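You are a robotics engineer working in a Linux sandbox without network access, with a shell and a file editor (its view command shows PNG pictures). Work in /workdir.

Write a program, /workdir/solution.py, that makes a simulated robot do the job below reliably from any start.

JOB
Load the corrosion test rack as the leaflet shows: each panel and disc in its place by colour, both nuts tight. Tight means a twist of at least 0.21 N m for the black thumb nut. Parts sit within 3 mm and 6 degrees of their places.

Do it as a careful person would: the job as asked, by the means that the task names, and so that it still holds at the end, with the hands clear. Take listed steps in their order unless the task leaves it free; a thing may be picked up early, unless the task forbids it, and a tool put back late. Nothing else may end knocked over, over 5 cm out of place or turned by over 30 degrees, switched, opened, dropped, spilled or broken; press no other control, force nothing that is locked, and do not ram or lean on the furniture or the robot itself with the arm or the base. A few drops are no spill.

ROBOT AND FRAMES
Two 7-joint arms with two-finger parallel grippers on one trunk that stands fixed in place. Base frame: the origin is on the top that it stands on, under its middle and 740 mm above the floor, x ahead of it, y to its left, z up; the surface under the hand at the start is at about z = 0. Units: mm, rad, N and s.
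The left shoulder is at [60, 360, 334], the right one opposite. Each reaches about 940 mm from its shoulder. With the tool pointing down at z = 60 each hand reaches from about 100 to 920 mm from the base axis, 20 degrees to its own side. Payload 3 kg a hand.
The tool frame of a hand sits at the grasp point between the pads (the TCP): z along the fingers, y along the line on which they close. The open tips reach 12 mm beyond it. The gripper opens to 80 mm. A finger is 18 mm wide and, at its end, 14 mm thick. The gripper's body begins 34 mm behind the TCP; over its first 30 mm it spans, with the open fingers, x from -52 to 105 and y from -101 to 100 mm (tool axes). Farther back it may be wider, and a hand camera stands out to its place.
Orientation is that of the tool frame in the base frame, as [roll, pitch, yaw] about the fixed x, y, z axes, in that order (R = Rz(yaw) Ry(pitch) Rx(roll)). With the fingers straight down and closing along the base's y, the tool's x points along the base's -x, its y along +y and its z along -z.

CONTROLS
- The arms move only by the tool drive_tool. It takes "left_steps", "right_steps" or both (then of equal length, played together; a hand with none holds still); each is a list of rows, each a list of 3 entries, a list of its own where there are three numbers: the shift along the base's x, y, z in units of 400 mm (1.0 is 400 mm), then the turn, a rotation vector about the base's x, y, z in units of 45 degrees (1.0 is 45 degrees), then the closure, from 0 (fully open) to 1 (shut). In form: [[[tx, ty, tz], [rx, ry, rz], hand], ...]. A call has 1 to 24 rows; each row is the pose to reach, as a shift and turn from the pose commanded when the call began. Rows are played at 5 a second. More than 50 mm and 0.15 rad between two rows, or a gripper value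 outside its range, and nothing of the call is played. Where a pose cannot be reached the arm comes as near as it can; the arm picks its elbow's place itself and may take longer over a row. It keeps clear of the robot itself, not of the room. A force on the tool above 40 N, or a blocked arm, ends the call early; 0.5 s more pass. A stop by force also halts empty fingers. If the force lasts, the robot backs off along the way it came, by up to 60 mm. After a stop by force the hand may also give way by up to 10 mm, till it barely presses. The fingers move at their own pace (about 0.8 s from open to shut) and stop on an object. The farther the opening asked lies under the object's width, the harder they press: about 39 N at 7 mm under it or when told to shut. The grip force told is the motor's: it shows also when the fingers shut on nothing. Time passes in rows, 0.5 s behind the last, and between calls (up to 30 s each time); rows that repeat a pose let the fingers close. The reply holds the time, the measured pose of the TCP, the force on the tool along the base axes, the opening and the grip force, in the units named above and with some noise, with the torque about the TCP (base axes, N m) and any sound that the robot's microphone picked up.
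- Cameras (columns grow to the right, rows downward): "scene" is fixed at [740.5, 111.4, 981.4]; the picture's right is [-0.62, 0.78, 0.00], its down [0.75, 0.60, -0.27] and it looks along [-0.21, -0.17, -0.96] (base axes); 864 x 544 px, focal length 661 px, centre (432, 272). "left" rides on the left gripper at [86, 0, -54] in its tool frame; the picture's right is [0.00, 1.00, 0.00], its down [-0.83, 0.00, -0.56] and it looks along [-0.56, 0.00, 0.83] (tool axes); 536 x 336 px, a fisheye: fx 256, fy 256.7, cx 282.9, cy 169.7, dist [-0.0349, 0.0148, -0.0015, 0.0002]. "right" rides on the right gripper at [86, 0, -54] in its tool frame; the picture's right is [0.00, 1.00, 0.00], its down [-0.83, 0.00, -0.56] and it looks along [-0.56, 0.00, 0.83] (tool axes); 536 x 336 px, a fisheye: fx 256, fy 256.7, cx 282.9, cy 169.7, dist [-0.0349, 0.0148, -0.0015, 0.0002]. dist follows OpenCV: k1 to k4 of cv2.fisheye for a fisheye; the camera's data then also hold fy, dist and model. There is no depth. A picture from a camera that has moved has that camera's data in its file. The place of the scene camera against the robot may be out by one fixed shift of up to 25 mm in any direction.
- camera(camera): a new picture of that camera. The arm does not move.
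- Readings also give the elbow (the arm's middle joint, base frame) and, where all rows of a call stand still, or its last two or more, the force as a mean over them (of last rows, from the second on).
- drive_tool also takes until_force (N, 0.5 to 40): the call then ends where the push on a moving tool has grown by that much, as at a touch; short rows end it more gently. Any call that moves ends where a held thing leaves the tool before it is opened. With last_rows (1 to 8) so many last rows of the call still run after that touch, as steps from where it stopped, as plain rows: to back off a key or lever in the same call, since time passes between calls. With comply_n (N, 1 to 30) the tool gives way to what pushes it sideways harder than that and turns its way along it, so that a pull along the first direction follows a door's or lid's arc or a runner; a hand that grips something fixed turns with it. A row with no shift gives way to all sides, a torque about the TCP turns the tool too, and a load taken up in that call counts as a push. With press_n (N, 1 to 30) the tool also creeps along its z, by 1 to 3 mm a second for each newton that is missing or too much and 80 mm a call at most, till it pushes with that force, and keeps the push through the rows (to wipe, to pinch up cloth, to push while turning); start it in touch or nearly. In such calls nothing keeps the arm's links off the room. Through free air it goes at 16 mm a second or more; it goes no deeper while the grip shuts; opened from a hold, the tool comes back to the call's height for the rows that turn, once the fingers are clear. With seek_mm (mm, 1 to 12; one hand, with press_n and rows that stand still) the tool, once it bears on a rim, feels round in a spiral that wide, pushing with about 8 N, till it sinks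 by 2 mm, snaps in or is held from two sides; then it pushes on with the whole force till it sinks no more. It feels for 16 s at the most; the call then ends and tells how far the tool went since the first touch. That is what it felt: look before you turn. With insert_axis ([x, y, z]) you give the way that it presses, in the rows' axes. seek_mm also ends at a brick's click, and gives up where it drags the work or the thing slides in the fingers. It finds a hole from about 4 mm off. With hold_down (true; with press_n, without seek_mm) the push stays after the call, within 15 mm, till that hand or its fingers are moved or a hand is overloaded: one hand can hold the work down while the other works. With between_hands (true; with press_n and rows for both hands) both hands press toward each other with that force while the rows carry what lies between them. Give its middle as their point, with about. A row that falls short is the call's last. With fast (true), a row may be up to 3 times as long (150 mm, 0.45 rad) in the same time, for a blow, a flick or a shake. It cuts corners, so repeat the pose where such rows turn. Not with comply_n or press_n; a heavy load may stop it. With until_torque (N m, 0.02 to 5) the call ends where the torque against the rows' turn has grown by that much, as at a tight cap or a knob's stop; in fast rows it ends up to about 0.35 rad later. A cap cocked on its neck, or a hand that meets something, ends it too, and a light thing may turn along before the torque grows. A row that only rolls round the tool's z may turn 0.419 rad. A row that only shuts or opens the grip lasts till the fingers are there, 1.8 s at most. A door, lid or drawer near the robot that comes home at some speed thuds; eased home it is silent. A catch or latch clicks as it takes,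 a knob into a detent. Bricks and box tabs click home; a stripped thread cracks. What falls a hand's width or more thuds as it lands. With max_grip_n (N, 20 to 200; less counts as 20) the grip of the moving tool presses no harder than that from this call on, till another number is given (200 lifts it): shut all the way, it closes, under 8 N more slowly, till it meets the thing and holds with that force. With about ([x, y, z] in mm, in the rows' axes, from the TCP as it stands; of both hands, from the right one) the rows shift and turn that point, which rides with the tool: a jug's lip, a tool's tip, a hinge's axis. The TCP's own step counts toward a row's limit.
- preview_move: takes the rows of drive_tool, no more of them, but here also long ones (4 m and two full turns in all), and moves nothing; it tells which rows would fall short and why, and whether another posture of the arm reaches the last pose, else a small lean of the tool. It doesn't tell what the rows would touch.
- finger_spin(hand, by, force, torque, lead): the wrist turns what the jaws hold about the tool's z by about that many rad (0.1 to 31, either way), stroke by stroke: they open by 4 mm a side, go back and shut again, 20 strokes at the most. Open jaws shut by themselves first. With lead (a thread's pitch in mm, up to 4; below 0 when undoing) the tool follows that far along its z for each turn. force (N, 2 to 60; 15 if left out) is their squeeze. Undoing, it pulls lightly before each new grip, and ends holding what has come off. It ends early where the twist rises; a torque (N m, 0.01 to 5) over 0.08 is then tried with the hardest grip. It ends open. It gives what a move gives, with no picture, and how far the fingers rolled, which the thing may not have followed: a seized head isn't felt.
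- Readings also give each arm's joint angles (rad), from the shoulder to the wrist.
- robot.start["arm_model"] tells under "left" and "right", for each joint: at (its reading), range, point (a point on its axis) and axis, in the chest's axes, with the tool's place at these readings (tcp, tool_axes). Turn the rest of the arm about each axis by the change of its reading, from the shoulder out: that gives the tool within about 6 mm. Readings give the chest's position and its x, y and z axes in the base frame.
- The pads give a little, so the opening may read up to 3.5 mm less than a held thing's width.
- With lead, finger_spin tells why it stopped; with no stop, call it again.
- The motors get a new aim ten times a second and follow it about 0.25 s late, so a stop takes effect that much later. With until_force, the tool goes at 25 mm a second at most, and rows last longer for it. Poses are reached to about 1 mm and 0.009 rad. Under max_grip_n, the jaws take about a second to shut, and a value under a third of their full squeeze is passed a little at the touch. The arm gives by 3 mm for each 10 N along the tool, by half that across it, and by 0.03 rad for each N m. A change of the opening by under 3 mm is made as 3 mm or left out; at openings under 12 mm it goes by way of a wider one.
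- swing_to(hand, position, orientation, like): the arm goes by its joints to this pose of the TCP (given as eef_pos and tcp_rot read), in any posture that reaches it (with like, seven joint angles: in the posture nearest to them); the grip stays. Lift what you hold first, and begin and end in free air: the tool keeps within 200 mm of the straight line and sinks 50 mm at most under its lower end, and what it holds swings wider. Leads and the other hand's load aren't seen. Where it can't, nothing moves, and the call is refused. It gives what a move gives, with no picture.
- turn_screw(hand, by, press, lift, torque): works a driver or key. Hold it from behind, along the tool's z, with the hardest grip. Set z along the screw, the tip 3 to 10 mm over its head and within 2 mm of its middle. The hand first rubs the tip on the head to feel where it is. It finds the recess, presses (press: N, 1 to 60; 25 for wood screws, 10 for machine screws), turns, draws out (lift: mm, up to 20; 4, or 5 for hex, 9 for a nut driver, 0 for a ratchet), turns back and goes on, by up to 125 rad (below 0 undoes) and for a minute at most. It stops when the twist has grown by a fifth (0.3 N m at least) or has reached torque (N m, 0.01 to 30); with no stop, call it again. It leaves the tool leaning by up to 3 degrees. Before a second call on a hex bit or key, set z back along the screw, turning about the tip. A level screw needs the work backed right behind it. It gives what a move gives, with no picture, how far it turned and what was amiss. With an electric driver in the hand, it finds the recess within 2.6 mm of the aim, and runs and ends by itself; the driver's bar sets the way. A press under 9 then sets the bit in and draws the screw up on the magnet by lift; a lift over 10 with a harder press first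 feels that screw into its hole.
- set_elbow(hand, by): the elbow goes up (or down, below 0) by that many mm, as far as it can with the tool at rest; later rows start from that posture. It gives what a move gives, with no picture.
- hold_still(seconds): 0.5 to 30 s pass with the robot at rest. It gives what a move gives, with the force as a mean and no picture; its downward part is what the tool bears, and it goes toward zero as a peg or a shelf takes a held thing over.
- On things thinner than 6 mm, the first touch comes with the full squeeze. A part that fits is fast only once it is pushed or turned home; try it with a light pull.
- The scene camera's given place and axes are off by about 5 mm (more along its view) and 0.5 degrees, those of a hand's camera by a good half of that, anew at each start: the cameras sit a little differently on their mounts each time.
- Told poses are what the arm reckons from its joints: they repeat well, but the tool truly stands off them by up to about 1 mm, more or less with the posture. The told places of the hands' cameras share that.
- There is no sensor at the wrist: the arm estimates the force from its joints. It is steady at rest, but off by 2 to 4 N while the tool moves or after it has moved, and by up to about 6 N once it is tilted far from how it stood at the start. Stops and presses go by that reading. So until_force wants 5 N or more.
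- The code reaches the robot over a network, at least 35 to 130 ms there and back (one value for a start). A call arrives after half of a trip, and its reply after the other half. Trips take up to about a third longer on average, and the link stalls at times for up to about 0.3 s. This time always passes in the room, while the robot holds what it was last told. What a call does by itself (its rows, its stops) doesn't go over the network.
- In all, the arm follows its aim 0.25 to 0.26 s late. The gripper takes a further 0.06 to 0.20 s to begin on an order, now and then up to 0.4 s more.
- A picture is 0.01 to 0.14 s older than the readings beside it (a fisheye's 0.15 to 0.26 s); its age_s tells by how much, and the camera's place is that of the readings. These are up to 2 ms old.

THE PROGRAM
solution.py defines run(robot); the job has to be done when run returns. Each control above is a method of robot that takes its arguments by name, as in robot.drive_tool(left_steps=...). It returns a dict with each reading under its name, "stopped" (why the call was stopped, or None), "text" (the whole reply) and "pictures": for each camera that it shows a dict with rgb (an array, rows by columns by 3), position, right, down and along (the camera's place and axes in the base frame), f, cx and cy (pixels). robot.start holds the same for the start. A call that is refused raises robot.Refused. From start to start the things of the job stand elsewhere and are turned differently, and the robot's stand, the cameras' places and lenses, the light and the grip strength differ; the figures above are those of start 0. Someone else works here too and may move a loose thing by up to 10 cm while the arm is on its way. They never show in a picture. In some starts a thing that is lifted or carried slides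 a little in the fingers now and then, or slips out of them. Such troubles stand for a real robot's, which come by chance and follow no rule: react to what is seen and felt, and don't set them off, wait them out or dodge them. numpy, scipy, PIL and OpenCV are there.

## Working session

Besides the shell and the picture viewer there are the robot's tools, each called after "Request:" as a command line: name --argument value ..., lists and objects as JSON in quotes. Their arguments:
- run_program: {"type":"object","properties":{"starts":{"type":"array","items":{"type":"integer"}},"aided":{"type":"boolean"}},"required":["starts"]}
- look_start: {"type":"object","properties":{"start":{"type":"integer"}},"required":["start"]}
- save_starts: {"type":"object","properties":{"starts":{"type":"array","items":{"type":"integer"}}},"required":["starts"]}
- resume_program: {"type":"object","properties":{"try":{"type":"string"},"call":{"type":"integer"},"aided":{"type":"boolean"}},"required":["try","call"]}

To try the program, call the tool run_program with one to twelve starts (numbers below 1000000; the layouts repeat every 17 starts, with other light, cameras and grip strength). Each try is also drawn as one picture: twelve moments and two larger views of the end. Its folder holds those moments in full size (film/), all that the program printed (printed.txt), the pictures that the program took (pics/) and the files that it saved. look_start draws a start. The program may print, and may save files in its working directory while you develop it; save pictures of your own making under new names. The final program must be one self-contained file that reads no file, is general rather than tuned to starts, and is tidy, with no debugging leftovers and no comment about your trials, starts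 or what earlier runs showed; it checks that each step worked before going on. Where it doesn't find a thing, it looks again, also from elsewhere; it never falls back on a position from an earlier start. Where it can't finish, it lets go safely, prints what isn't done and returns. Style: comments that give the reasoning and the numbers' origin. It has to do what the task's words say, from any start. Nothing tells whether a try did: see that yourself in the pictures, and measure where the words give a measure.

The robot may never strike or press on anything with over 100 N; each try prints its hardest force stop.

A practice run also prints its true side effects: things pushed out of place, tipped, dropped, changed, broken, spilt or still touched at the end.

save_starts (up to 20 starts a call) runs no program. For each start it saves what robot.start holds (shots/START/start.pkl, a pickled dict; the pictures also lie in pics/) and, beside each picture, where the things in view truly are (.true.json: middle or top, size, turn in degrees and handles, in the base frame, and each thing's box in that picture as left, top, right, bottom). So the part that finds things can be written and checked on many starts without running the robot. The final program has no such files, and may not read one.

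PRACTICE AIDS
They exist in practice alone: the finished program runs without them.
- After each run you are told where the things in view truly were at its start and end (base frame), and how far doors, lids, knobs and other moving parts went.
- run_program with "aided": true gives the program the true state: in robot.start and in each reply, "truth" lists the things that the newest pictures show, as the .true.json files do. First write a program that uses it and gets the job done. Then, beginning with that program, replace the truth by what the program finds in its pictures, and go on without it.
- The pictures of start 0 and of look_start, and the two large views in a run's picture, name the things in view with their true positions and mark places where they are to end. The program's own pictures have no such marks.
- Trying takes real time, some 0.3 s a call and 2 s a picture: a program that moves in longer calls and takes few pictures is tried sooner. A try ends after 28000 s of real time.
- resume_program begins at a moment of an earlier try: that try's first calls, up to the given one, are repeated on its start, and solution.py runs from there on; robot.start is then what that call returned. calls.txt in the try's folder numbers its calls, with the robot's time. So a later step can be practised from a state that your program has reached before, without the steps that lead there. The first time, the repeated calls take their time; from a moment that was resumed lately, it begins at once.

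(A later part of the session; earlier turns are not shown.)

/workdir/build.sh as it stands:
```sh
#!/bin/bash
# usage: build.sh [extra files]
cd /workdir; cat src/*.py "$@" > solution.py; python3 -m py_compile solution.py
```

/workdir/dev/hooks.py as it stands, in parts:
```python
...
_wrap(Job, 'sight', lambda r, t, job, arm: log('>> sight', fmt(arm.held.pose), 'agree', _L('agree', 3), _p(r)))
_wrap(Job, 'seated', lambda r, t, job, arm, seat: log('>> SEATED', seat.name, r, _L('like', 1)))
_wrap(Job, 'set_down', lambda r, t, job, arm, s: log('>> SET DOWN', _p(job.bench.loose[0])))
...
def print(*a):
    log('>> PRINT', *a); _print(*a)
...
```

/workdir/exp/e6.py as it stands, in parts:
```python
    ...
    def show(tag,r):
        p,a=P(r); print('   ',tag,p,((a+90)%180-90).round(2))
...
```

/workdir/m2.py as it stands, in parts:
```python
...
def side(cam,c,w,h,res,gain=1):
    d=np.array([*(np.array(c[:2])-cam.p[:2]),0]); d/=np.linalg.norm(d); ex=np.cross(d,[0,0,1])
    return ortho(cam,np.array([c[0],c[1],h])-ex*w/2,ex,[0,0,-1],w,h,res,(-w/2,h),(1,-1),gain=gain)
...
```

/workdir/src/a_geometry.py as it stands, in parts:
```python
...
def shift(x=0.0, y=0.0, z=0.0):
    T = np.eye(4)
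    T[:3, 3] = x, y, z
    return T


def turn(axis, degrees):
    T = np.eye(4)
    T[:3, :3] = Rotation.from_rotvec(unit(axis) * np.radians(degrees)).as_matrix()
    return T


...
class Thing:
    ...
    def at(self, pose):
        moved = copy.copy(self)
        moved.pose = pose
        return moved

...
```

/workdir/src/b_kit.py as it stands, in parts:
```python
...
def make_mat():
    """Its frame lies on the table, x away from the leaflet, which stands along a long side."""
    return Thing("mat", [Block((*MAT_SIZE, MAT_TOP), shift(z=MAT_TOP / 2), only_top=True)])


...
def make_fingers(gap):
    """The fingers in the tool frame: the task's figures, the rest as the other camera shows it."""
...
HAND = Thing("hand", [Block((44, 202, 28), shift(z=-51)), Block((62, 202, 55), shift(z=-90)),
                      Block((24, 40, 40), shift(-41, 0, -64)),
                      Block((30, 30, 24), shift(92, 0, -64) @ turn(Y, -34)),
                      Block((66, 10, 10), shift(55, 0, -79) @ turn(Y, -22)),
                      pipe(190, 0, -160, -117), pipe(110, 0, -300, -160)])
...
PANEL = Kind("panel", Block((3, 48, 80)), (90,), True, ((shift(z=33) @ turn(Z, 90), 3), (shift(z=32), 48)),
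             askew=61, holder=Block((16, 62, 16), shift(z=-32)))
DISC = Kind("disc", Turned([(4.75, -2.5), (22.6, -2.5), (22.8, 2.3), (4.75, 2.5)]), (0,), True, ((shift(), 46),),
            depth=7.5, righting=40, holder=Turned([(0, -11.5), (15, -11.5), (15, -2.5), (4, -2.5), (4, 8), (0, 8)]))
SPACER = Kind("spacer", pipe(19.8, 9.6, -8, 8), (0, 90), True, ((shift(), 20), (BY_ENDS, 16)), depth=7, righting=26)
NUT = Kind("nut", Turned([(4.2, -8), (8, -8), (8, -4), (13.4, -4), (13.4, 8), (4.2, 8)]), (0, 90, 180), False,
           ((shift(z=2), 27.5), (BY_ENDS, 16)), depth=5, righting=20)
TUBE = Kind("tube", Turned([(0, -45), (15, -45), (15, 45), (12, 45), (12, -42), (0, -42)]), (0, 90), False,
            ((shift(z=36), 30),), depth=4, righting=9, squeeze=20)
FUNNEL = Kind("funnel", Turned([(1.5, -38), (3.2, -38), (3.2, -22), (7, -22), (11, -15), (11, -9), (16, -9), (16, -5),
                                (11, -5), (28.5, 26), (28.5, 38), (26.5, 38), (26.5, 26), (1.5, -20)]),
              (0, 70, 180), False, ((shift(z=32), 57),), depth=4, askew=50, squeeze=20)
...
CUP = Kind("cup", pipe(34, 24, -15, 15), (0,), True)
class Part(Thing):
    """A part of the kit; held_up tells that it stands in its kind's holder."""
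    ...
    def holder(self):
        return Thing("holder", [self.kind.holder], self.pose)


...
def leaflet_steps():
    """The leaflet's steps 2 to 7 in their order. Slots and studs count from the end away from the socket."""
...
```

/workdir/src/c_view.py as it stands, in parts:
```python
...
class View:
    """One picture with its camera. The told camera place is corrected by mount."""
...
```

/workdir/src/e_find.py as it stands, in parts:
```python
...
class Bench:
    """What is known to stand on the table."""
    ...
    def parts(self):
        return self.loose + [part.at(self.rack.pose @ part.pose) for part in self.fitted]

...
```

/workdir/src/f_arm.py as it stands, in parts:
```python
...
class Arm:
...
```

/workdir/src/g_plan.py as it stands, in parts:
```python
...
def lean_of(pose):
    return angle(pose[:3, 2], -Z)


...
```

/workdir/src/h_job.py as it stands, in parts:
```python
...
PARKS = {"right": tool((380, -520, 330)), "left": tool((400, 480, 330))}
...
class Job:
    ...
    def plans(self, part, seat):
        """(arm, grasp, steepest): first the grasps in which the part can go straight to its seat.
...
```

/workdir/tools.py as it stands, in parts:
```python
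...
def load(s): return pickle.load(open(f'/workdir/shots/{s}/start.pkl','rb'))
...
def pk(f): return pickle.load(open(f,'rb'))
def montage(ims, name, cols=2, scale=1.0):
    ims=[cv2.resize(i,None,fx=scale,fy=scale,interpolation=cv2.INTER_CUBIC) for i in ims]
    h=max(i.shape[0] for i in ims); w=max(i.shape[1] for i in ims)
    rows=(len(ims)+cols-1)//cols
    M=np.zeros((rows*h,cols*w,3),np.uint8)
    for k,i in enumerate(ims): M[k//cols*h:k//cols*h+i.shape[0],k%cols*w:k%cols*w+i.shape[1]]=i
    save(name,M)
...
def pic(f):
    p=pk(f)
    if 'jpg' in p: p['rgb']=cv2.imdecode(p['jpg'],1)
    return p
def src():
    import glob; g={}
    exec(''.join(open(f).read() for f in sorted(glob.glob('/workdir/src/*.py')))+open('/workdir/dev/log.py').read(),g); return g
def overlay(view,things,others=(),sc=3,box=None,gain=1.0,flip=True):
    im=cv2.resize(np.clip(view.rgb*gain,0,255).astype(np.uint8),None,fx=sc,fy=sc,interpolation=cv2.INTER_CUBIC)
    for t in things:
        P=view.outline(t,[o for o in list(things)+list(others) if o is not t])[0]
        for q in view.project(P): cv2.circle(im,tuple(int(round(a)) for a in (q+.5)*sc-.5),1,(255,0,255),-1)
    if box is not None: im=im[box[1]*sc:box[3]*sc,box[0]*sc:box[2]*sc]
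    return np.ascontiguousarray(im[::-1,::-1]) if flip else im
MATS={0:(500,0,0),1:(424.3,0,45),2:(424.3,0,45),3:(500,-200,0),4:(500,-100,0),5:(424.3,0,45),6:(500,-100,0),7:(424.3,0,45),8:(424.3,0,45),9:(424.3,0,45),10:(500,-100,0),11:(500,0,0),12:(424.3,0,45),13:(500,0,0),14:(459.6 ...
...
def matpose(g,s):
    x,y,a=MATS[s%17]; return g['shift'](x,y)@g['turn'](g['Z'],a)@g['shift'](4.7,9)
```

Request:
run_program --starts '[54,61]'

```text
start 54: the program crashed; ended at 5 s after 1 calls; force stops 0; side effects: none; picture: runs/010_start54/film.png
truly, at the start (base frame, mm): steel disc middle [465.0, -446.0, 20.0], turned 90.0 degrees; nylon spacer middle [548.0, -542.0, 16.0], turned 126.0 degrees; copper disc middle [390.0, -512.0, 20.0], turned 90.0 degrees; nylon spacer middle [608.0, -562.0, 8.0], turned -19.0 degrees; brass disc middle [390.0, -380.0, 20.0], turned 90.0 degrees; nylon spacer middle [461.0, -627.0, 8.0], turned -66.0 degrees; steel disc middle [465.0, -512.0, 20.0], turned 90.0 degrees; nylon spacer middle [625.0, -457.0, 16.0], turned -9.0 degrees; copper disc middle [465.0, -380.0, 20.0], turned 90.0 degrees; nylon spacer middle [580.0, -607.0, 8.0], turned 86.0 degrees; brass disc middle [390.0, -446.0, 20.0], turned 90.0 degrees; nylon spacer middle [515.0, -420.0, 16.0], turned 31.0 degrees; red scribed panel middle [385.0, 100.0, 48.0], turned 90.0 degrees; white scribed panel middle [460.0, 15.0, 48.0], turned 90.0 degrees; blue scribed panel middle [385.0, 15.0, 48.0], turned 90.0 degrees; green scribed panel middle [460.0, 100.0, 48.0], turned 90.0 degrees
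truly, at the end (base frame, mm): steel disc middle [465.0, -446.0, 20.0], turned 90.0 degrees; nylon spacer middle [548.0, -542.0, 16.0], turned 126.0 degrees; copper disc middle [390.0, -512.0, 20.0], turned 90.0 degrees; nylon spacer middle [608.0, -562.0, 8.0], turned -19.0 degrees; brass disc middle [390.0, -380.0, 20.0], turned 90.0 degrees; nylon spacer middle [461.0, -627.0, 8.0], turned -66.0 degrees; steel disc middle [465.0, -512.0, 20.0], turned 90.0 degrees; nylon spacer middle [625.0, -457.0, 16.0], turned -9.0 degrees; copper disc middle [465.0, -380.0, 20.0], turned 90.0 degrees; nylon spacer middle [580.0, -607.0, 8.0], turned 86.0 degrees; brass disc middle [390.0, -446.0, 20.0], turned 90.0 degrees; nylon spacer middle [515.0, -420.0, 16.0], turned 31.0 degrees; red scribed panel middle [385.0, 100.0, 48.0], turned 90.0 degrees; white scribed panel middle [460.0, 15.0, 48.0], turned 90.0 degrees; blue scribed panel middle [385.0, 15.0, 48.0], turned 90.0 degrees; green scribed panel middle [460.0, 100.0, 48.0], turned 90.0 degrees
 "solution.py", line 1205, in sweep
    views = [self.view_of(arm, apply(self.bench.mat.pose, (20, side * v, 0)), 380,
             ~~~~~~~~~~~~^^^^^^^^^^^^^^^^^^^^^^^^^^^^^^^^^^^^^^^^^^^^^^^^^^^^^^^^^
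                          heading(self.bench.mat.pose[:3, 0]) + yaw, lean) for v in (430, 250, 70)]
                          ^^^^^^^^^^^^^^^^^^^^^^^^^^^^^^^^^^^^^^^^^^^^^^^^
  File "solution.py", line 1187, in view_of
    path = arm.room(pose) > 0.15 and space.body_clear(pose, 25) and self.route(arm, pose)
                                                                    ~~~~~~~~~~^^^^^^^^^^^
  File "solution.py", line 1146, in route
    self.park(other)
    ~~~~~~~~~^^^^^^^
  File "solution.py", line 1163, in park
    arm.move(*arm.course(arm.aim, PARKS[arm.side], 290, BULK))
    ~~~~~~~~^^^^^^^^^^^^^^^^^^^^^^^^^^^^^^^^^^^^^^^^^^^^^^^^^^
  File "solution.py", line 974, in move
    return self.drive(rows[1:] + rows[-1:], **options)
           ~~~~~~~~~~^^^^^^^^^^^^^^^^^^^^^^^^^^^^^^^^^
  File "solution.py", line 959, in drive
    self.note(self.robot.drive_tool(**{self.side + "_steps": self.rows(now)}, **options))
              ~~~~~~~~~~~~~~~~~~~~~^^^^^^^^^^^^^^^^^^^^^^^^^^^^^^^^^^^^^^^^^^^^^^^^^^^^^
  File "solution.py", line 1562, in call
    log(f'#{s.n} t{r["t"]:.0f} {name[:5]} {h[0]} n{len(kw.get(h + "_steps", []))} {o} p{r[h + "_eef_pos"]} F{r[h + "_contact_force"]} T{r[h + "_torque"][2]} gap{r[h + "_finger_gap"]}/{r[h + "_gripper_force"]:.0f} {why} {extra or ""}')
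    ~~~^^^^^^^^^^^^^^^^^^^^^^^^^^^^^^^^^^^^^^^^^^^^^^^^^^^^^^^^^^^^^^^^^^^^^^^^^^^^^^^^^^^^^^^^^^^^^^^^^^^^^^^^^^^^^^^^^^^^^^^^^^^^^^^^^^^^^^^^^^^^^^^^^^^^^^^^^^^^^^^^^^^^^^^^^^^^^^^^^^^^^^^^^^^^^^^^^^^^^^^^^^^^^^^^^^^^^^^^^^^^^^^^^^^
  File "solution.py", line 1538, in log
    print(*a, file=_LOG)
    ~~~~~^^^^^^^^^^^^^^^
TypeError: print() got an unexpected keyword argument 'file'

During handling of the above exception, another exception occurred:

Traceback (most recent call last):
  File "solution.py", line 1613, in run
    log(traceback.format_exc()); _print(traceback.format_exc()[-700:])
    ~~~^^^^^^^^^^^^^^^^^^^^^^^^
  File "solution.py", line 1538, in log
    print(*a, file=_LOG)
    ~~~~~^^^^^^^^^^^^^^^
TypeError: print() got an unexpected keyword argument 'file'

start 61: the program crashed; ended at 5 s after 1 calls; force stops 0; side effects: none; picture: runs/010_start61/film.png
truly, at the start (base frame, mm): steel disc middle [465.0, -346.0, 20.0], turned 90.0 degrees; nylon spacer middle [551.0, -517.0, 8.0], turned -84.0 degrees; copper disc middle [390.0, -412.0, 20.0], turned 90.0 degrees; nylon spacer middle [653.0, -223.0, 16.0], turned -92.0 degrees; brass disc middle [390.0, -280.0, 20.0], turned 90.0 degrees; nylon spacer middle [659.0, -332.0, 16.0], turned 156.0 degrees; steel disc middle [465.0, -412.0, 20.0], turned 90.0 degrees; nylon spacer middle [617.0, -221.0, 16.0], turned -98.0 degrees; copper disc middle [465.0, -280.0, 20.0], turned 90.0 degrees; nylon spacer middle [504.0, -530.0, 8.0], turned 150.0 degrees; brass disc middle [390.0, -346.0, 20.0], turned 90.0 degrees; nylon spacer middle [655.0, -399.0, 16.0], turned 68.0 degrees; red scribed panel middle [385.0, 200.0, 48.0], turned 90.0 degrees; white scribed panel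 middle [460.0, 115.0, 48.0], turned 90.0 degrees; blue scribed panel middle [385.0, 115.0, 48.0], turned 90.0 degrees; green scribed panel middle [460.0, 200.0, 48.0], turned 90.0 degrees
truly, at the end (base frame, mm): steel disc middle [465.0, -346.0, 20.0], turned 90.0 degrees; nylon spacer middle [551.0, -517.0, 8.0], turned -84.0 degrees; copper disc middle [390.0, -412.0, 20.0], turned 90.0 degrees; nylon spacer middle [653.0, -223.0, 16.0], turned -92.0 degrees; brass disc middle [390.0, -280.0, 20.0], turned 90.0 degrees; nylon spacer middle [659.0, -332.0, 16.0], turned 156.0 degrees; steel disc middle [465.0, -412.0, 20.0], turned 90.0 degrees; nylon spacer middle [617.0, -221.0, 16.0], turned -98.0 degrees; copper disc middle [465.0, -280.0, 20.0], turned 90.0 degrees; nylon spacer middle [504.0, -530.0, 8.0], turned 150.0 degrees; brass disc middle [390.0, -346.0, 20.0], turned 90.0 degrees; nylon spacer middle [655.0, -399.0, 16.0], turned 68.0 degrees; red scribed panel middle [385.0, 200.0, 48.0], turned 90.0 degrees; white scribed panel middle [460.0, 115.0, 48.0], turned 90.0 degrees; blue scribed panel middle [385.0, 115.0, 48.0], turned 90.0 degrees; green scribed panel middle [460.0, 200.0, 48.0], turned 90.0 degrees
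 "solution.py", line 1205, in sweep
    views = [self.view_of(arm, apply(self.bench.mat.pose, (20, side * v, 0)), 380,
             ~~~~~~~~~~~~^^^^^^^^^^^^^^^^^^^^^^^^^^^^^^^^^^^^^^^^^^^^^^^^^^^^^^^^^
                          heading(self.bench.mat.pose[:3, 0]) + yaw, lean) for v in (430, 250, 70)]
                          ^^^^^^^^^^^^^^^^^^^^^^^^^^^^^^^^^^^^^^^^^^^^^^^^
  File "solution.py", line 1187, in view_of
    path = arm.room(pose) > 0.15 and space.body_clear(pose, 25) and self.route(arm, pose)
                                                                    ~~~~~~~~~~^^^^^^^^^^^
  File "solution.py", line 1146, in route
    self.park(other)
    ~~~~~~~~~^^^^^^^
  File "solution.py", line 1163, in park
    arm.move(*arm.course(arm.aim, PARKS[arm.side], 290, BULK))
    ~~~~~~~~^^^^^^^^^^^^^^^^^^^^^^^^^^^^^^^^^^^^^^^^^^^^^^^^^^
  File "solution.py", line 974, in move
    return self.drive(rows[1:] + rows[-1:], **options)
           ~~~~~~~~~~^^^^^^^^^^^^^^^^^^^^^^^^^^^^^^^^^
  File "solution.py", line 959, in drive
    self.note(self.robot.drive_tool(**{self.side + "_steps": self.rows(now)}, **options))
              ~~~~~~~~~~~~~~~~~~~~~^^^^^^^^^^^^^^^^^^^^^^^^^^^^^^^^^^^^^^^^^^^^^^^^^^^^^
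  File "solution.py", line 1562, in call
    log(f'#{s.n} t{r["t"]:.0f} {name[:5]} {h[0]} n{len(kw.get(h + "_steps", []))} {o} p{r[h + "_eef_pos"]} F{r[h + "_contact_force"]} T{r[h + "_torque"][2]} gap{r[h + "_finger_gap"]}/{r[h + "_gripper_force"]:.0f} {why} {extra or ""}')
    ~~~^^^^^^^^^^^^^^^^^^^^^^^^^^^^^^^^^^^^^^^^^^^^^^^^^^^^^^^^^^^^^^^^^^^^^^^^^^^^^^^^^^^^^^^^^^^^^^^^^^^^^^^^^^^^^^^^^^^^^^^^^^^^^^^^^^^^^^^^^^^^^^^^^^^^^^^^^^^^^^^^^^^^^^^^^^^^^^^^^^^^^^^^^^^^^^^^^^^^^^^^^^^^^^^^^^^^^^^^^^^^^^^^^^^
  File "solution.py", line 1538, in log
    print(*a, file=_LOG)
    ~~~~~^^^^^^^^^^^^^^^
TypeError: print() got an unexpected keyword argument 'file'

During handling of the above exception, another exception occurred:

Traceback (most recent call last):
  File "solution.py", line 1613, in run
    log(traceback.format_exc()); _print(traceback.format_exc()[-700:])
    ~~~^^^^^^^^^^^^^^^^^^^^^^^^
  File "solution.py", line 1538, in log
    print(*a, file=_LOG)
    ~~~~~^^^^^^^^^^^^^^^
TypeError: print() got an unexpected keyword argument 'file'
```

```bash
cd /workdir && sed -i 's/    print(\*a, file=_LOG)/    _LOG.write(" ".join(map(str, a)) + "\\n") if _LOG else None/' dev/log.py && cat > tp.py <<'E'
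# offline planner test on the true layouts
from tools import *
import sys,time,glob,types
g=src(); globals().update(g)
def world(s):
    st=load(s); rb=types.SimpleNamespace(start=st); job=Job.__new__(Job); job.robot=rb; job.arms=[Arm(rb,k) for k in PARKS]
    M=matpose(g,s); b=job.bench=Bench(make_mat().at(M),[a.shoulder for a in job.arms]); b.rack=b.rack.at(M@shift(-39.7,1)); job.todo=list(leaflet_steps()); d={}
    for f in glob.glob(f'shots/{s}/pics/*.true.json'):
        for t in json.load(open(f))['things']: d[(t['name'],tuple(np.round(t['centre'])))]=t
    yaw=MATS[s][2]
    for t in d.values():
        w=t['name'].split(); kind={'disc':DISC,'spacer':SPACER,'panel':PANEL}[w[-1]]; col='white' if kind is SPACER else w[0]
        p=Part(kind,col,shift(*t['centre'])@turn(Z,yaw)@turn(Y,90 if t['tilt']>45 and kind is SPACER else 0),kind is not SPACER); b.loose.append(p)
        if p.held_up: b.holders.append(p.holder())
    return job
if __name__=='__main__':
  for s in map(int,sys.argv[1:]):
    job=world(s); b=job.bench; out=[]
    M=b.mat.pose
    b.loose+=[Part(NUT,'black',M@shift(140,0,16)),Part(NUT,'black',M@shift(140,60,16)),Part(TUBE,'collector',M@shift(120,430,15)@turn(Z,s*67)@turn(Y,90)),Part(FUNNEL,'orange',M@shift(70,201,47))]
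    for seat in job.todo:
        c=[p for p in b.loose if (p.kind,p.colour)==(seat.part.kind,seat.part.colour)]
        if c:
            p=min(c,key=lambda p:p.tilt>20); t=time.time(); r=next(job.plans(p,seat),None); t=time.time()-t
            out.append(f'{p.kind.name[:2]}:'+('NONE' if r is None else f'{r[0].side[0]}{lean_of(r[1].pose):.0f}'+('' if r[2] is None else f'S{r[2]:.0f}'))+(f'({t:.0f}s)' if t>2 else ''))
            b.loose.remove(p)
        b.fitted.append(seat.part)
    print(s,' '.join(out),flush=True)
E
export OMP_NUM_THREADS=1 OPENBLAS_NUM_THREADS=1; (timeout 500 python3 tp.py 0 1 3 7 > o1.txt 2>&1 &  timeout 500 python3 tp.py 14 15 16 13 > o2.txt 2>&1; wait); tail -n 12 o1.txt o2.txt
```

```text
==> o1.txt <==
0 pa:l0 pa:l0 pa:l0 pa:l0 di:r0 di:r0 sp:r0 sp:r0 di:r0 di:r0 sp:r0 sp:r0 di:r0 di:r0 sp:r0 sp:r37S80 nu:l0 nu:l0 tu:l45S80 fu:l0
1 pa:r0 pa:r0 pa:r0 pa:r0 di:r0 di:r0 sp:r0 sp:r0 di:r0 di:r0 sp:r0 sp:r0 di:r0 di:r0 sp:r0 sp:r0 nu:l0 nu:l0 tu:NONE fu:l8
3 pa:l0 pa:l0 pa:l0 pa:l0 di:r0 di:r0 sp:r0 sp:r0 di:r8 di:r0 sp:r0 sp:r0 di:r0 di:r0 sp:r0 sp:r0 nu:r0 nu:r0 tu:l45S80 fu:l0
7 pa:r0 pa:r0 pa:r0 pa:r0 di:r0 di:r0 sp:r0(2s) sp:r0 di:r0 di:r0 sp:r0 sp:r0 di:r0 di:r0 sp:r0 sp:r23S80 nu:l0 nu:l0 tu:NONE fu:l8

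==> o2.txt <==
14 pa:r0 pa:l0 pa:r0 pa:r0 di:r0 di:r0 sp:r0 sp:r0 di:r0 di:r0 sp:r0 sp:r0 di:r0 di:r0 sp:r0 sp:l15S80 nu:l0 nu:l0 tu:NONE fu:l0
15 pa:l0 pa:l0 pa:l0 pa:l0 di:r0 di:r0 sp:r0 sp:r0 di:r8 di:r0 sp:r0 sp:r0 di:r0 di:r0 sp:r0 sp:r37S80 nu:r0 nu:r0 tu:l37S80 fu:l0
16 pa:r0 pa:l0 pa:r0 pa:r0 di:r0 di:r0 sp:r0 sp:r0 di:r0 di:r0 sp:r0 sp:r0 di:r0 di:r0 sp:r0 sp:NONE nu:l0 nu:l0 tu:l45S80 fu:l0
13 pa:l0 pa:l0 pa:l0 pa:l0 di:r0 di:r0 sp:r8 sp:r0 di:r0 di:r0 sp:r0 sp:r0 di:r0 di:r0 sp:r0 sp:r0 nu:l0 nu:l0 tu:l22S80 fu:l0
```

```bash
cd /workdir && ./build.sh dev/log.py dev/hooks.py
```

```text
(no output)
```

Request:
run_program --starts '[61]'

```text
start 61: the program ran to its end; ended at 1050 s after 464 calls; force stops 0; side effects: none; picture: runs/011_start61/film.png
truly, at the start (base frame, mm): steel disc middle [465.0, -346.0, 20.0], turned 90.0 degrees; nylon spacer middle [551.0, -517.0, 8.0], turned -84.0 degrees; copper disc middle [390.0, -412.0, 20.0], turned 90.0 degrees; nylon spacer middle [653.0, -223.0, 16.0], turned -92.0 degrees; brass disc middle [390.0, -280.0, 20.0], turned 90.0 degrees; nylon spacer middle [659.0, -332.0, 16.0], turned 156.0 degrees; steel disc middle [465.0, -412.0, 20.0], turned 90.0 degrees; nylon spacer middle [617.0, -221.0, 16.0], turned -98.0 degrees; copper disc middle [465.0, -280.0, 20.0], turned 90.0 degrees; nylon spacer middle [504.0, -530.0, 8.0], turned 150.0 degrees; brass disc middle [390.0, -346.0, 20.0], turned 90.0 degrees; nylon spacer middle [655.0, -399.0, 16.0], turned 68.0 degrees; red scribed panel middle [385.0, 200.0, 48.0], turned 90.0 degrees; white scribed panel middle [460.0, 115.0, 48.0], turned 90.0 degrees; blue scribed panel middle [385.0, 115.0, 48.0], turned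 90.0 degrees; green scribed panel middle [460.0, 200.0, 48.0], turned 90.0 degrees
truly, at the end (base frame, mm): steel disc middle [499.0, -103.0, 61.0], turned 166.0 degrees; nylon spacer middle [499.0, -186.0, 72.0], turned -6.0 degrees; copper disc middle [498.0, -186.0, 82.0], turned 160.0 degrees; nylon spacer middle [498.0, -186.0, 51.0], turned -107.0 degrees; brass disc middle [499.0, -103.0, 82.0], turned 140.0 degrees; nylon spacer middle [499.0, -103.0, 93.0], turned -145.0 degrees; steel disc middle [498.0, -186.0, 40.0], turned 151.0 degrees; nylon spacer middle [499.0, -103.0, 51.0], turned -33.0 degrees; copper disc middle [498.0, -103.0, 40.0], turned 140.0 degrees; nylon spacer middle [499.0, -103.0, 72.0], turned -105.0 degrees; brass disc middle [498.0, -186.0, 61.0], turned 135.0 degrees; nylon spacer middle [498.0, -186.0, 93.0], turned 138.0 degrees; red scribed panel middle [409.0, -187.0, 69.0], turned 90.0 degrees; white scribed panel middle [409.0, -123.0, 69.0], turned 90.0 degrees; blue scribed panel middle [410.0, -59.0, 69.0], turned 90.0 degrees; green scribed panel middle [410.0, 5.0, 69.0], turned 90.0 degrees
t: 684.4 None
t: 748.1 None
t: 784.7 the twist at the wrist rose to the torque asked for
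t: 872.2 None
t: 934.5 None
t: 968.4 the twist at the wrist rose to the torque asked for
```

View /workdir/runs/011_start61/film.png

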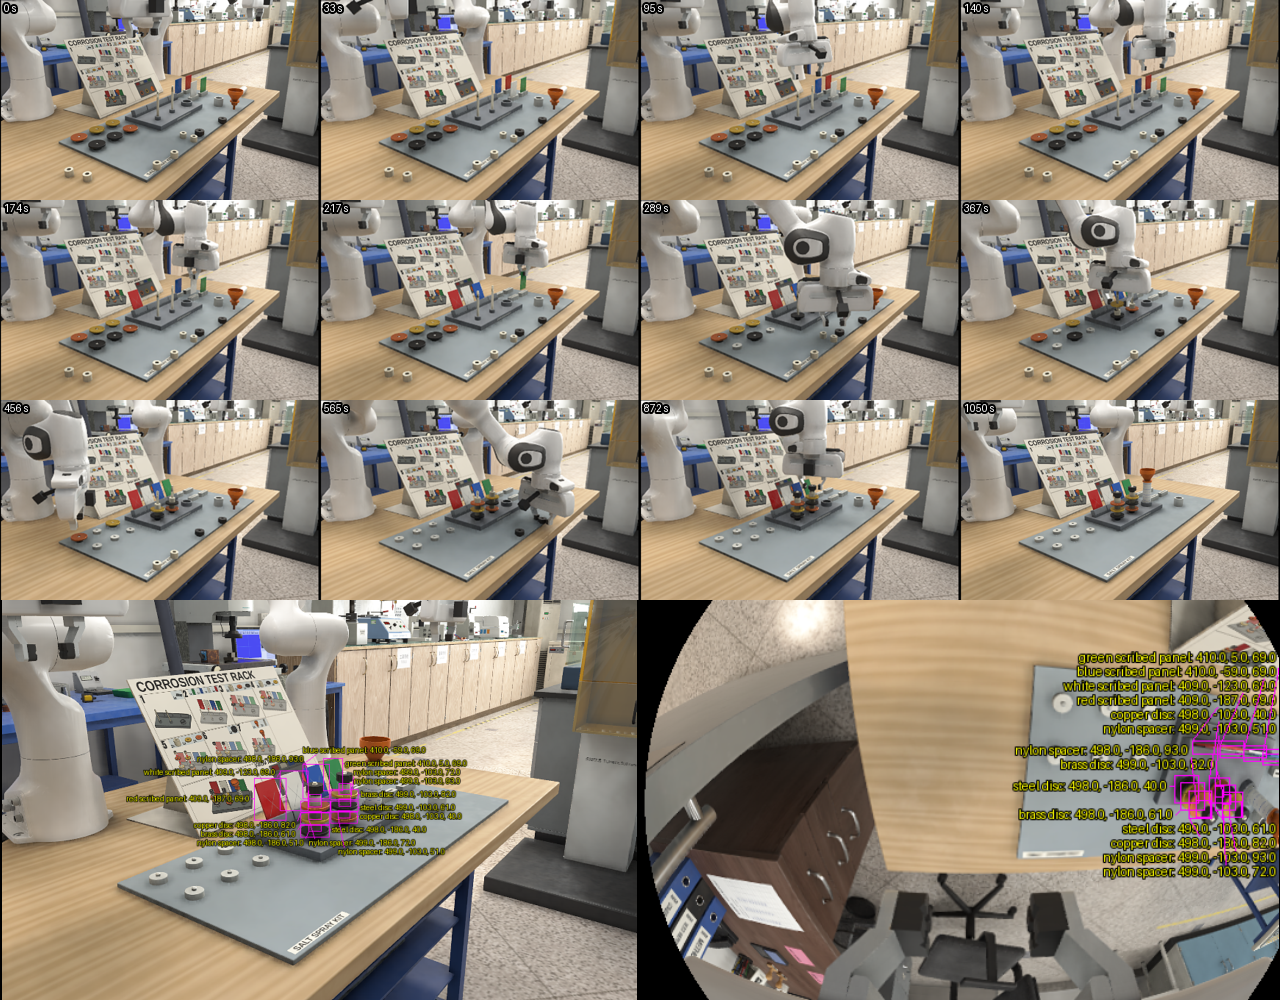

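```bash
cd /workdir; grep '^>>' runs/011_start61/log.txt | cut -c4-200 | sed 's/ z\[[^]]*\] h[-0-9.]*//g' | grep -v "^PICKED.*\(disc\|spacer\)" | head -90
```

```text
flat 2s rack [465.8 -88.9 0.0] 0.6
mount [-1.23 -0.22  1.09] [ 0.23  0.17 -0.38] rack [465.2 -89.2 -0.2]
mount [ 2.97 -2.96 -0.57] [0.17 0.23 0.01] rack [463.9 -89.9 0.0]
flat 2s mat [504.8 -89.6 0.0] 0.55
find red panel 9s 0.51 [382, 200, 48] t1H
find blue panel 5s 0.63 [383, 115, 48] t1H
find green panel 7s 0.40 [459, 200, 48] t0H
find orange funnel 5s 0.74 [640, 105, 46] t1
find black nut 3s 0.82 [661, -49, 17] t0; 0.78 [648, -179, 18] t0
find steel disc 5s 0.74 [465, -412, 19] t0H; 0.70 [466, -345, 20] t0H
find copper disc 5s 0.72 [465, -281, 20] t0H; 0.69 [390, -413, 19] t0H
find brass disc 6s 0.75 [390, -347, 20] t0H; 0.72 [391, -280, 20] t0H
find collector tube 20s 0.70 [580, 345, 14] t90
inspect collector tube [580.1 345.1 14.4] -> collector tube [579.8 345.3 14.1] 0.78 0.78
find white panel 15s 0.50 [459, 115, 48] t0H
inspect white panel [459.4 115.5 48.2] H -> white panel [459.4 114.8 48.0] H 0.55 0.55
find collector cup 4s 0.70 [574, 110, 24] t1
find white spacer 7s 0.71 [653, -222, 16] t0; 0.70 [618, -220, 16] t0; 0.65 [552, -517, 8] t0; 0.64 [504, -530, 8] t0; 0.63 [655, -397, 16] t0; 0.60 [659, -331, 16] t0
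PICKED 1s red panel [382.1 200.4 48.2] H left stage None like 0.77 held [-0.3 -0.2 32.7]
sight [0.9 -0.4 32.5] agree 0.78 0.78 0.58 rack [464.0 -89.7 -0.8]
SEATED red panel in slot 1 True 0.57
PICKED 1s white panel [459.4 114.8 48.0] H left stage None like 0.74 held [0.3 0.0 33.0]
sight [3.2 -0.2 30.8] agree 0.82 0.83 0.62 rack [464.1 -89.9 -0.9]
SEATED white panel in slot 2 True 0.66
PICKED 1s blue panel [383.4 115.0 48.1] H left stage None like 0.76 held [0.1 -0.2 33.1]
sight [1.6 -0.3 32.8] agree 0.71 0.70 0.58 rack [463.6 -89.9 -0.4]
SEATED blue panel in slot 3 True 0.64
PICKED 1s green panel [459.3 200.1 47.9] H left stage None like 0.75 held [-0.2 -0.0 32.9]
sight [1.1 -0.2 32.3] agree 0.70 0.70 0.57 rack [463.5 -89.3 0.2]
SEATED green panel in slot 4 True 0.60
sight [-1.3 -0.1 7.4] agree 0.70 0.71 0.49 rack [464.8 -90.2 -0.1]
SEATED steel disc on stud 1 True 0.75
sight [-0.6 0.1 7.8] agree 0.67 0.68 0.60 rack [465.7 -89.6 0.5]
SEATED copper disc on stud 2 True 0.73
sight [-1.3 -0.1 7.5] agree 0.59 0.59 0.49 rack [464.8 -90.1 -0.3]
SEATED white spacer on stud 1 True 0.80
sight [-2.4 0.1 6.9] agree 0.60 0.60 0.64 rack [465.6 -89.8 0.4]
SEATED white spacer on stud 2 True 0.77
sight [-1.1 -0.1 8.2] agree 0.77 0.77 0.56 rack [464.8 -89.5 0.7]
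SEATED brass disc on stud 1 True 0.77
sight [-0.3 0.1 7.9] agree 0.65 0.65 0.61 rack [465.5 -90.6 0.4]
SEATED steel disc on stud 2 True 0.75
sight [-0.8 -0.1 7.7] agree 0.62 0.62 0.46 rack [464.7 -90.8 -0.3]
SEATED white spacer on stud 1 True 0.73
sight [-0.5 -0.1 7.1] agree 0.63 0.62 0.59 rack [465.4 -90.5 0.6]
SEATED white spacer on stud 2 True 0.77
sight [-1.3 -0.2 7.6] agree 0.78 0.78 0.50 rack [464.7 -90.7 0.1]
SEATED copper disc on stud 1 True 0.75
sight [-1.1 0.1 7.8] agree 0.68 0.70 0.61 rack [465.7 -90.5 0.7]
SEATED brass disc on stud 2 True 0.75
sight [-0.3 -0.0 6.5] agree 0.60 0.60 0.49 rack [465.2 -91.2 -0.2]
SEATED white spacer on stud 1 True 0.75
sight [-1.3 0.0 7.6] agree 0.64 0.63 0.60 rack [465.5 -90.5 0.5]
SEATED white spacer on stud 2 True 0.74
PICKED 0s black nut [661.5 -48.6 17.4] right stage None like 0.74 held [0.6 -0.0 6.5]
sight [1.4 -0.1 5.5] agree 0.63 0.63 0.39 None
flat 0s rack [465.5 -90.5 0.0] 0.0
flat 30s rack [465.0 -90.0 0.0] 0.47
sight [1.4 -0.1 5.5] agree 0.64 0.64 0.45 rack [464.6 -90.7 -0.1]
PRINT t: 684.4 None
PRINT t: 748.1 None
PRINT t: 784.7 the twist at the wrist rose to the torque asked for
SEATED black nut on stud 1 True 0.66
PICKED 0s black nut [647.8 -178.8 17.8] right stage None like 0.71 held [-0.2 0.0 7.0]
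sight [1.2 0.0 6.8] agree 0.65 0.65 0.58 rack [465.1 -90.7 0.6]
PRINT t: 872.2 None
PRINT t: 934.5 None
PRINT t: 968.4 the twist at the wrist rose to the torque asked for
SEATED black nut on stud 2 True 0.77
PICKED 1s collector tube [579.8 345.3 14.1] left stage 79.90621632287879 like 0.78 held [-33.2 -0.1 17.7]
SET DOWN collector tube [583.8 230.6 53.0]
PICKED 1s collector tube [583.8 230.6 53.0] left stage None like 0.73 held [0.0 0.1 39.7]
sight [1.3 -0.6 38.6] agree 0.80 0.80 0.54 rack [463.5 -90.6 -0.2]
SEATED tube in the socket True 0.81
PICKED 1s orange funnel [639.9 105.0 45.7] left stage None like 0.70 held [-0.1 -0.1 35.3]
sight [1.2 -0.2 35.4] agree 0.62 0.65 0.45 rack [463.7 -90.7 0.2]
SEATED funnel on the tube True 0.72
```

```bash
cd /workdir && grep -E "until_force|press_n|finge|SEATED|fall short" runs/011_start61/log.txt | sed 's/the commanded pose is now the measured one//; s/stopped in row//; s/{.stopped.*//; s/insert_axis=\[[^]]*\]//; s/>> SEATED//' | cut -c1-170 | awk '/until_force=9/ && /gap(1[0-9]|3[0-9]|4[1-9]|6[0-9]|7[0-9])\.[0-9]\/[01] *$/ {next} {print}' | head -70; cat > show.py <<'E'
# show.py RUN N... [-o] : montage of hand pictures (call numbers; negative = from the end); -o overlays the believed state
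from tools import *
import sys,glob
g=src(); globals().update(g)
KINDS={k.name:k for k in (PANEL,DISC,SPACER,NUT,TUBE,FUNNEL,CUP)}
def state(run,n):
    p=pic(f'runs/{run}/p{n:03d}.pkl'); s=pk(f'runs/{run}/s{n:03d}.pkl'); v=View(p,s['mount']); v.tool=s['tool']
    b=Bench(make_mat().at(s['mat']),[np.array((60,360,334)),np.array((60,-360,334))]); b.rack=b.rack.at(s['rack'])
    v.blockers=[HAND.at(s['tool']),make_fingers(s['gap']).at(s['tool']),*b.walls]
    b.loose=[Part(KINDS[k],c,T,h) for k,c,T,h in s['loose']]; b.fitted=[Part(KINDS[k],c,T) for k,c,T in s['fitted']]; b.holders=[q.holder() for q in b.loose if q.held_up]
    v.held=s['held'] and Part(KINDS[s['held'][0]],s['held'][1],s['tool']@s['held'][2]); v.bench=b; v.n=n
    return v
def numbers(run): return sorted(int(f.split('/p')[-1][:-4]) for f in glob.glob(f'runs/{run}/p*.pkl'))
if __name__=='__main__':
    run=sys.argv[1]; a=[x for x in sys.argv[2:] if x[0]!='-' or x[1].isdigit()]; N=numbers(run); ims=[]
    sc=1.5 if '-b' in sys.argv else 1
    for x in map(int,a):
        v=state(run,N[x] if x<0 else min(N,key=lambda n:abs(n-x)))
        im=overlay(v,[v.bench.rack,*v.bench.parts()]+([v.held] if v.held else []),sc=2) if '-o' in sys.argv else np.ascontiguousarray(v.rgb[::-1,::-1])
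        im=cv2.resize(im,(int(536*sc),int(336*sc)),interpolation=cv2.INTER_AREA); cv2.putText(im,str(v.n),(5,18),0,0.6,(255,255,0),2); ims.append(im)
    montage(ims,'m.png',2 if sc>1 or len(ims)==4 else min(3,len(ims)),1)
E
grep -n -B9 "inspect collector" runs/011_start61/log.txt | grep camera; python3 show.py 011_start61 -7 -6 -5 -4 -2 -1
```

```text
#42 preview_move left hand would fall short: row 10, 11, 12, 13, 14, 15 (row 10: joint 7 at its end (1 is at the shoulder); short by 8.0 mm and 1.536 rad; another posture
#43 preview_move left hand would fall short: row 10, 11, 12, 13, 14, 15 (row 10: joint 7 at its end (1 is at the shoulder); short by 9.0 mm and 1.501 rad; another posture
#44 preview_move left hand would fall short: row 9, 10, 11, 12, 13, 14 (row 9: joint 7 at its end (1 is at the shoulder); short by 9.0 mm and 1.693 rad; another posture o
#45 preview_move left hand would fall short: row 9, 10, 11, 12, 13, 14 (row 9: joint 7 at its end (1 is at the shoulder); short by 12.0 mm and 1.78 rad; another posture o
#71 t157 drive l n6 until_force=9 p[393.9, -186.4, 116.2] F[1.9, 0.1, 3.1] T0.05 gap3.0/42  3: TOUCH 
#72 t160 drive l n3 press_n=8 seek_mm=3.5  p[400.0, -186.0, 100.3] F[2.0, -0.3, 0.8] T-0.09 gap3.0/42  3: it sank and bears again, or is held from two sides {'the left to
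 red panel in slot 1 True 0.57
#90 t181 drive l n6 until_force=9 p[393.6, -125.3, 117.4] F[1.0, 0.3, 1.5] T0.07 gap3.0/42  2: TOUCH 
#91 t184 drive l n3 press_n=8 seek_mm=3.5  p[399.2, -123.5, 100.5] F[0.4, 0.3, 1.7] T-0.12 gap3.0/42  3: it sank and bears again, or is held from two sides {'the left too
 white panel in slot 2 True 0.66
#109 t204 drive l n6 until_force=9 p[399.2, -59.5, 100.4] F[-0.4, 2.8, 3.6] T0.15 gap3.0/42  
 blue panel in slot 3 True 0.64
#127 t224 drive l n6 until_force=9 p[399.4, 5.3, 100.1] F[1.6, -1.3, -1.6] T0.17 gap3.0/42  6: TOUCH 
 green panel in slot 4 True 0.60
#146 t250 drive r n10 until_force=9 p[500.4, -186.9, 130.5] F[0.7, -0.5, -0.5] T0.13 gap43.9/41  3: TOUCH 
#147 t256 drive r n3 press_n=8 seek_mm=3.5  p[499.4, -184.4, 87.1] F[0.2, -0.5, 0.2] T0.01 gap43.9/41  3: it sank and bears again, or is held from two sides {'the right t
 steel disc on stud 1 True 0.75
#165 t275 drive r n11 until_force=9 p[501.1, -102.4, 130.9] F[0.9, -2.1, 0.3] T0.12 gap44.6/41  3: TOUCH 
#166 t282 drive r n3 press_n=8 seek_mm=3.5  p[499.4, -101.1, 86.9] F[0.4, -0.5, 0.8] T0.06 gap44.5/40  3: it sank and bears again, or is held from two sides {'the right t
 copper disc on stud 2 True 0.73
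#184 t300 drive r n12 until_force=9 p[501.0, -186.4, 136.0] F[-2.0, -2.2, 8.9] T0.01 gap19.0/42  3: TOUCH 
#185 t306 drive r n3 press_n=8 seek_mm=3.5  p[499.4, -184.7, 87.0] F[0.4, -0.3, 0.8] T0.07 gap19.0/42  3: it sank and bears again, or is held from two sides {'the right t
 white spacer on stud 1 True 0.80
#203 t326 drive r n11 until_force=9 p[502.1, -103.0, 135.4] F[0.4, -0.8, 0.8] T0.07 gap17.9/42  3: TOUCH 
#204 t334 drive r n3 press_n=8 seek_mm=3.5  p[499.6, -102.0, 86.9] F[1.1, -0.6, 0.6] T0.09 gap17.9/42  3: it sank and bears again, or is held from two sides {'the right t
 white spacer on stud 2 True 0.77
#222 t354 drive r n11 until_force=9 p[499.4, -184.5, 130.6] F[-0.6, -0.5, -2.1] T0.14 gap45.1/42  3: TOUCH 
#223 t367 drive r n3 press_n=8 seek_mm=3.5  p[499.0, -183.9, 86.5] F[-1.3, -1.4, -0.1] T-0.08 gap45.1/41  3: it sank and bears again, or is held from two sides {'the righ
 brass disc on stud 1 True 0.77
#241 t389 drive r n10 until_force=9 p[499.7, -102.8, 111.1] F[-1.1, -2.0, 1.4] T0.06 gap43.9/40  7: TOUCH 
 steel disc on stud 2 True 0.75
#259 t411 drive r n11 until_force=9 p[499.6, -186.4, 136.1] F[0.6, -1.4, 0.2] T-0.01 gap17.9/42  3: TOUCH 
#260 t418 drive r n3 press_n=8 seek_mm=3.5  p[498.9, -185.4, 86.9] F[0.3, -1.8, 1.8] T0.03 gap17.9/42  3: it sank and bears again, or is held from two sides {'the right t
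 white spacer on stud 1 True 0.73
#278 t440 drive r n11 until_force=9 p[500.2, -103.5, 135.9] F[-0.2, -0.4, 0.3] T-0.03 gap19.1/42  3: TOUCH 
#279 t447 drive r n3 press_n=8 seek_mm=3.5  p[498.6, -101.8, 87.0] F[-0.6, -1.3, 3.0] T0.05 gap19.1/42  3: it sank and bears again, or is held from two sides {'the right 
 white spacer on stud 2 True 0.77
#297 t470 drive r n11 until_force=9 p[499.3, -186.0, 110.8] F[-1.1, -1.1, 0.2] T-0.01 gap45.0/42  7: TOUCH 
 copper disc on stud 1 True 0.75
#315 t492 drive r n11 until_force=9 p[501.4, -103.4, 131.2] F[0.1, -0.6, -1.0] T0.1 gap44.6/42  3: TOUCH 
#316 t500 drive r n3 press_n=8 seek_mm=3.5  p[498.6, -102.2, 90.2] F[0.5, -1.8, 1.2] T0.1 gap44.5/42  3: it sank and bears again, or is held from two sides {'the right to
 brass disc on stud 2 True 0.75
#334 t521 drive r n10 until_force=9 p[500.3, -186.3, 135.3] F[-0.1, -1.6, 1.4] T-0.15 gap18.9/42  3: TOUCH 
#335 t527 drive r n3 press_n=8 seek_mm=3.5  p[498.9, -185.2, 99.3] F[1.7, -0.2, 2.1] T0.13 gap18.7/42  3: it sank and bears again, or is held from two sides {'the right t
 white spacer on stud 1 True 0.75
#353 t547 drive r n10 until_force=9 p[500.6, -103.4, 136.2] F[-0.5, 0.3, 1.1] T0.11 gap19.1/42  3: TOUCH 
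#354 t554 drive r n3 press_n=8 seek_mm=3.5  p[499.0, -102.3, 100.3] F[0.4, -0.8, 1.0] T0.03 gap19.1/42  3: it sank and bears again, or is held from two sides {'the right 
 white spacer on stud 2 True 0.74
#382 t616 drive r n7 until_force=9 p[499.8, -183.8, 137.0] F[0.4, -1.6, 1.3] T-0.1 gap27.0/42  2: TOUCH 
#383 t620 drive r n3 press_n=8 seek_mm=3.5  p[498.6, -185.4, 124.1] F[1.9, -1.4, 0.9] T0.06 gap27.0/41  3: it sank and bears again, or is held from two sides {'the right 
#384 t684 finge r n0 by=31 lead=1.5 force=15 torque=0.3 p[498.3, -185.9, 119.3] F[0.2, -0.5, -0.7] T-0.06 gap42.4/0  {'fingers rolled': 18.85, 'strokes': 7}
#385 t748 finge r n0 by=31 lead=1.5 force=15 torque=0.3 p[498.3, -186.3, 115.2] F[-0.1, -1.2, 0.4] T-0.12 gap43.2/0  {'fingers rolled': 15.708, 'strokes': 6}
#386 t785 finge r n0 by=31 lead=1.5 force=15 torque=0.3 p[498.5, -186.1, 114.0] F[0.5, -0.5, 0.0] T-0.17 gap42.6/0 the twist at the wrist rose to the torque asked for {'f
 black nut on stud 1 True 0.66
#404 t806 drive r n7 until_force=9 p[498.6, -102.3, 125.6] F[0.9, -2.5, 1.3] T0.14 gap26.8/42  5: TOUCH 
#405 t872 finge r n0 by=31 lead=1.5 force=15 torque=0.3 p[499.2, -102.9, 122.2] F[-0.2, -2.0, 0.9] T0.03 gap42.1/0  {'fingers rolled': 19.024, 'strokes': 7}
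#406 t934 finge r n0 by=31 lead=1.5 force=15 torque=0.3 p[498.9, -102.6, 118.8] F[-0.2, -1.5, 0.3] T-0.07 gap42.0/0  {'fingers rolled': 15.708, 'strokes': 6}
#407 t968 finge r n0 by=31 lead=1.5 force=15 torque=0.3 p[498.8, -102.6, 117.8] F[1.1, -1.1, -0.4] T0.05 gap42.6/0 the twist at the wrist rose to the torque asked for {'f
 black nut on stud 2 True 0.77
#424 t996 drive l n7 until_force=6 p[582.9, 231.6, 92.4] F[0.6, -1.5, 5.0] T-0.1 gap28.6/21  
#441 t1018 drive l n5 until_force=9 p[498.7, -7.5, 110.4] F[-0.4, 1.5, 4.8] T0.0 gap29.4/21  
 tube in the socket True 0.81
#459 t1041 drive l n8 until_force=9 p[499.1, -6.6, 159.5] F[1.0, 0.4, 0.8] T0.03 gap55.2/20  
 funnel on the tube True 0.72
48-#48 camera left
50-#51 camera left
```

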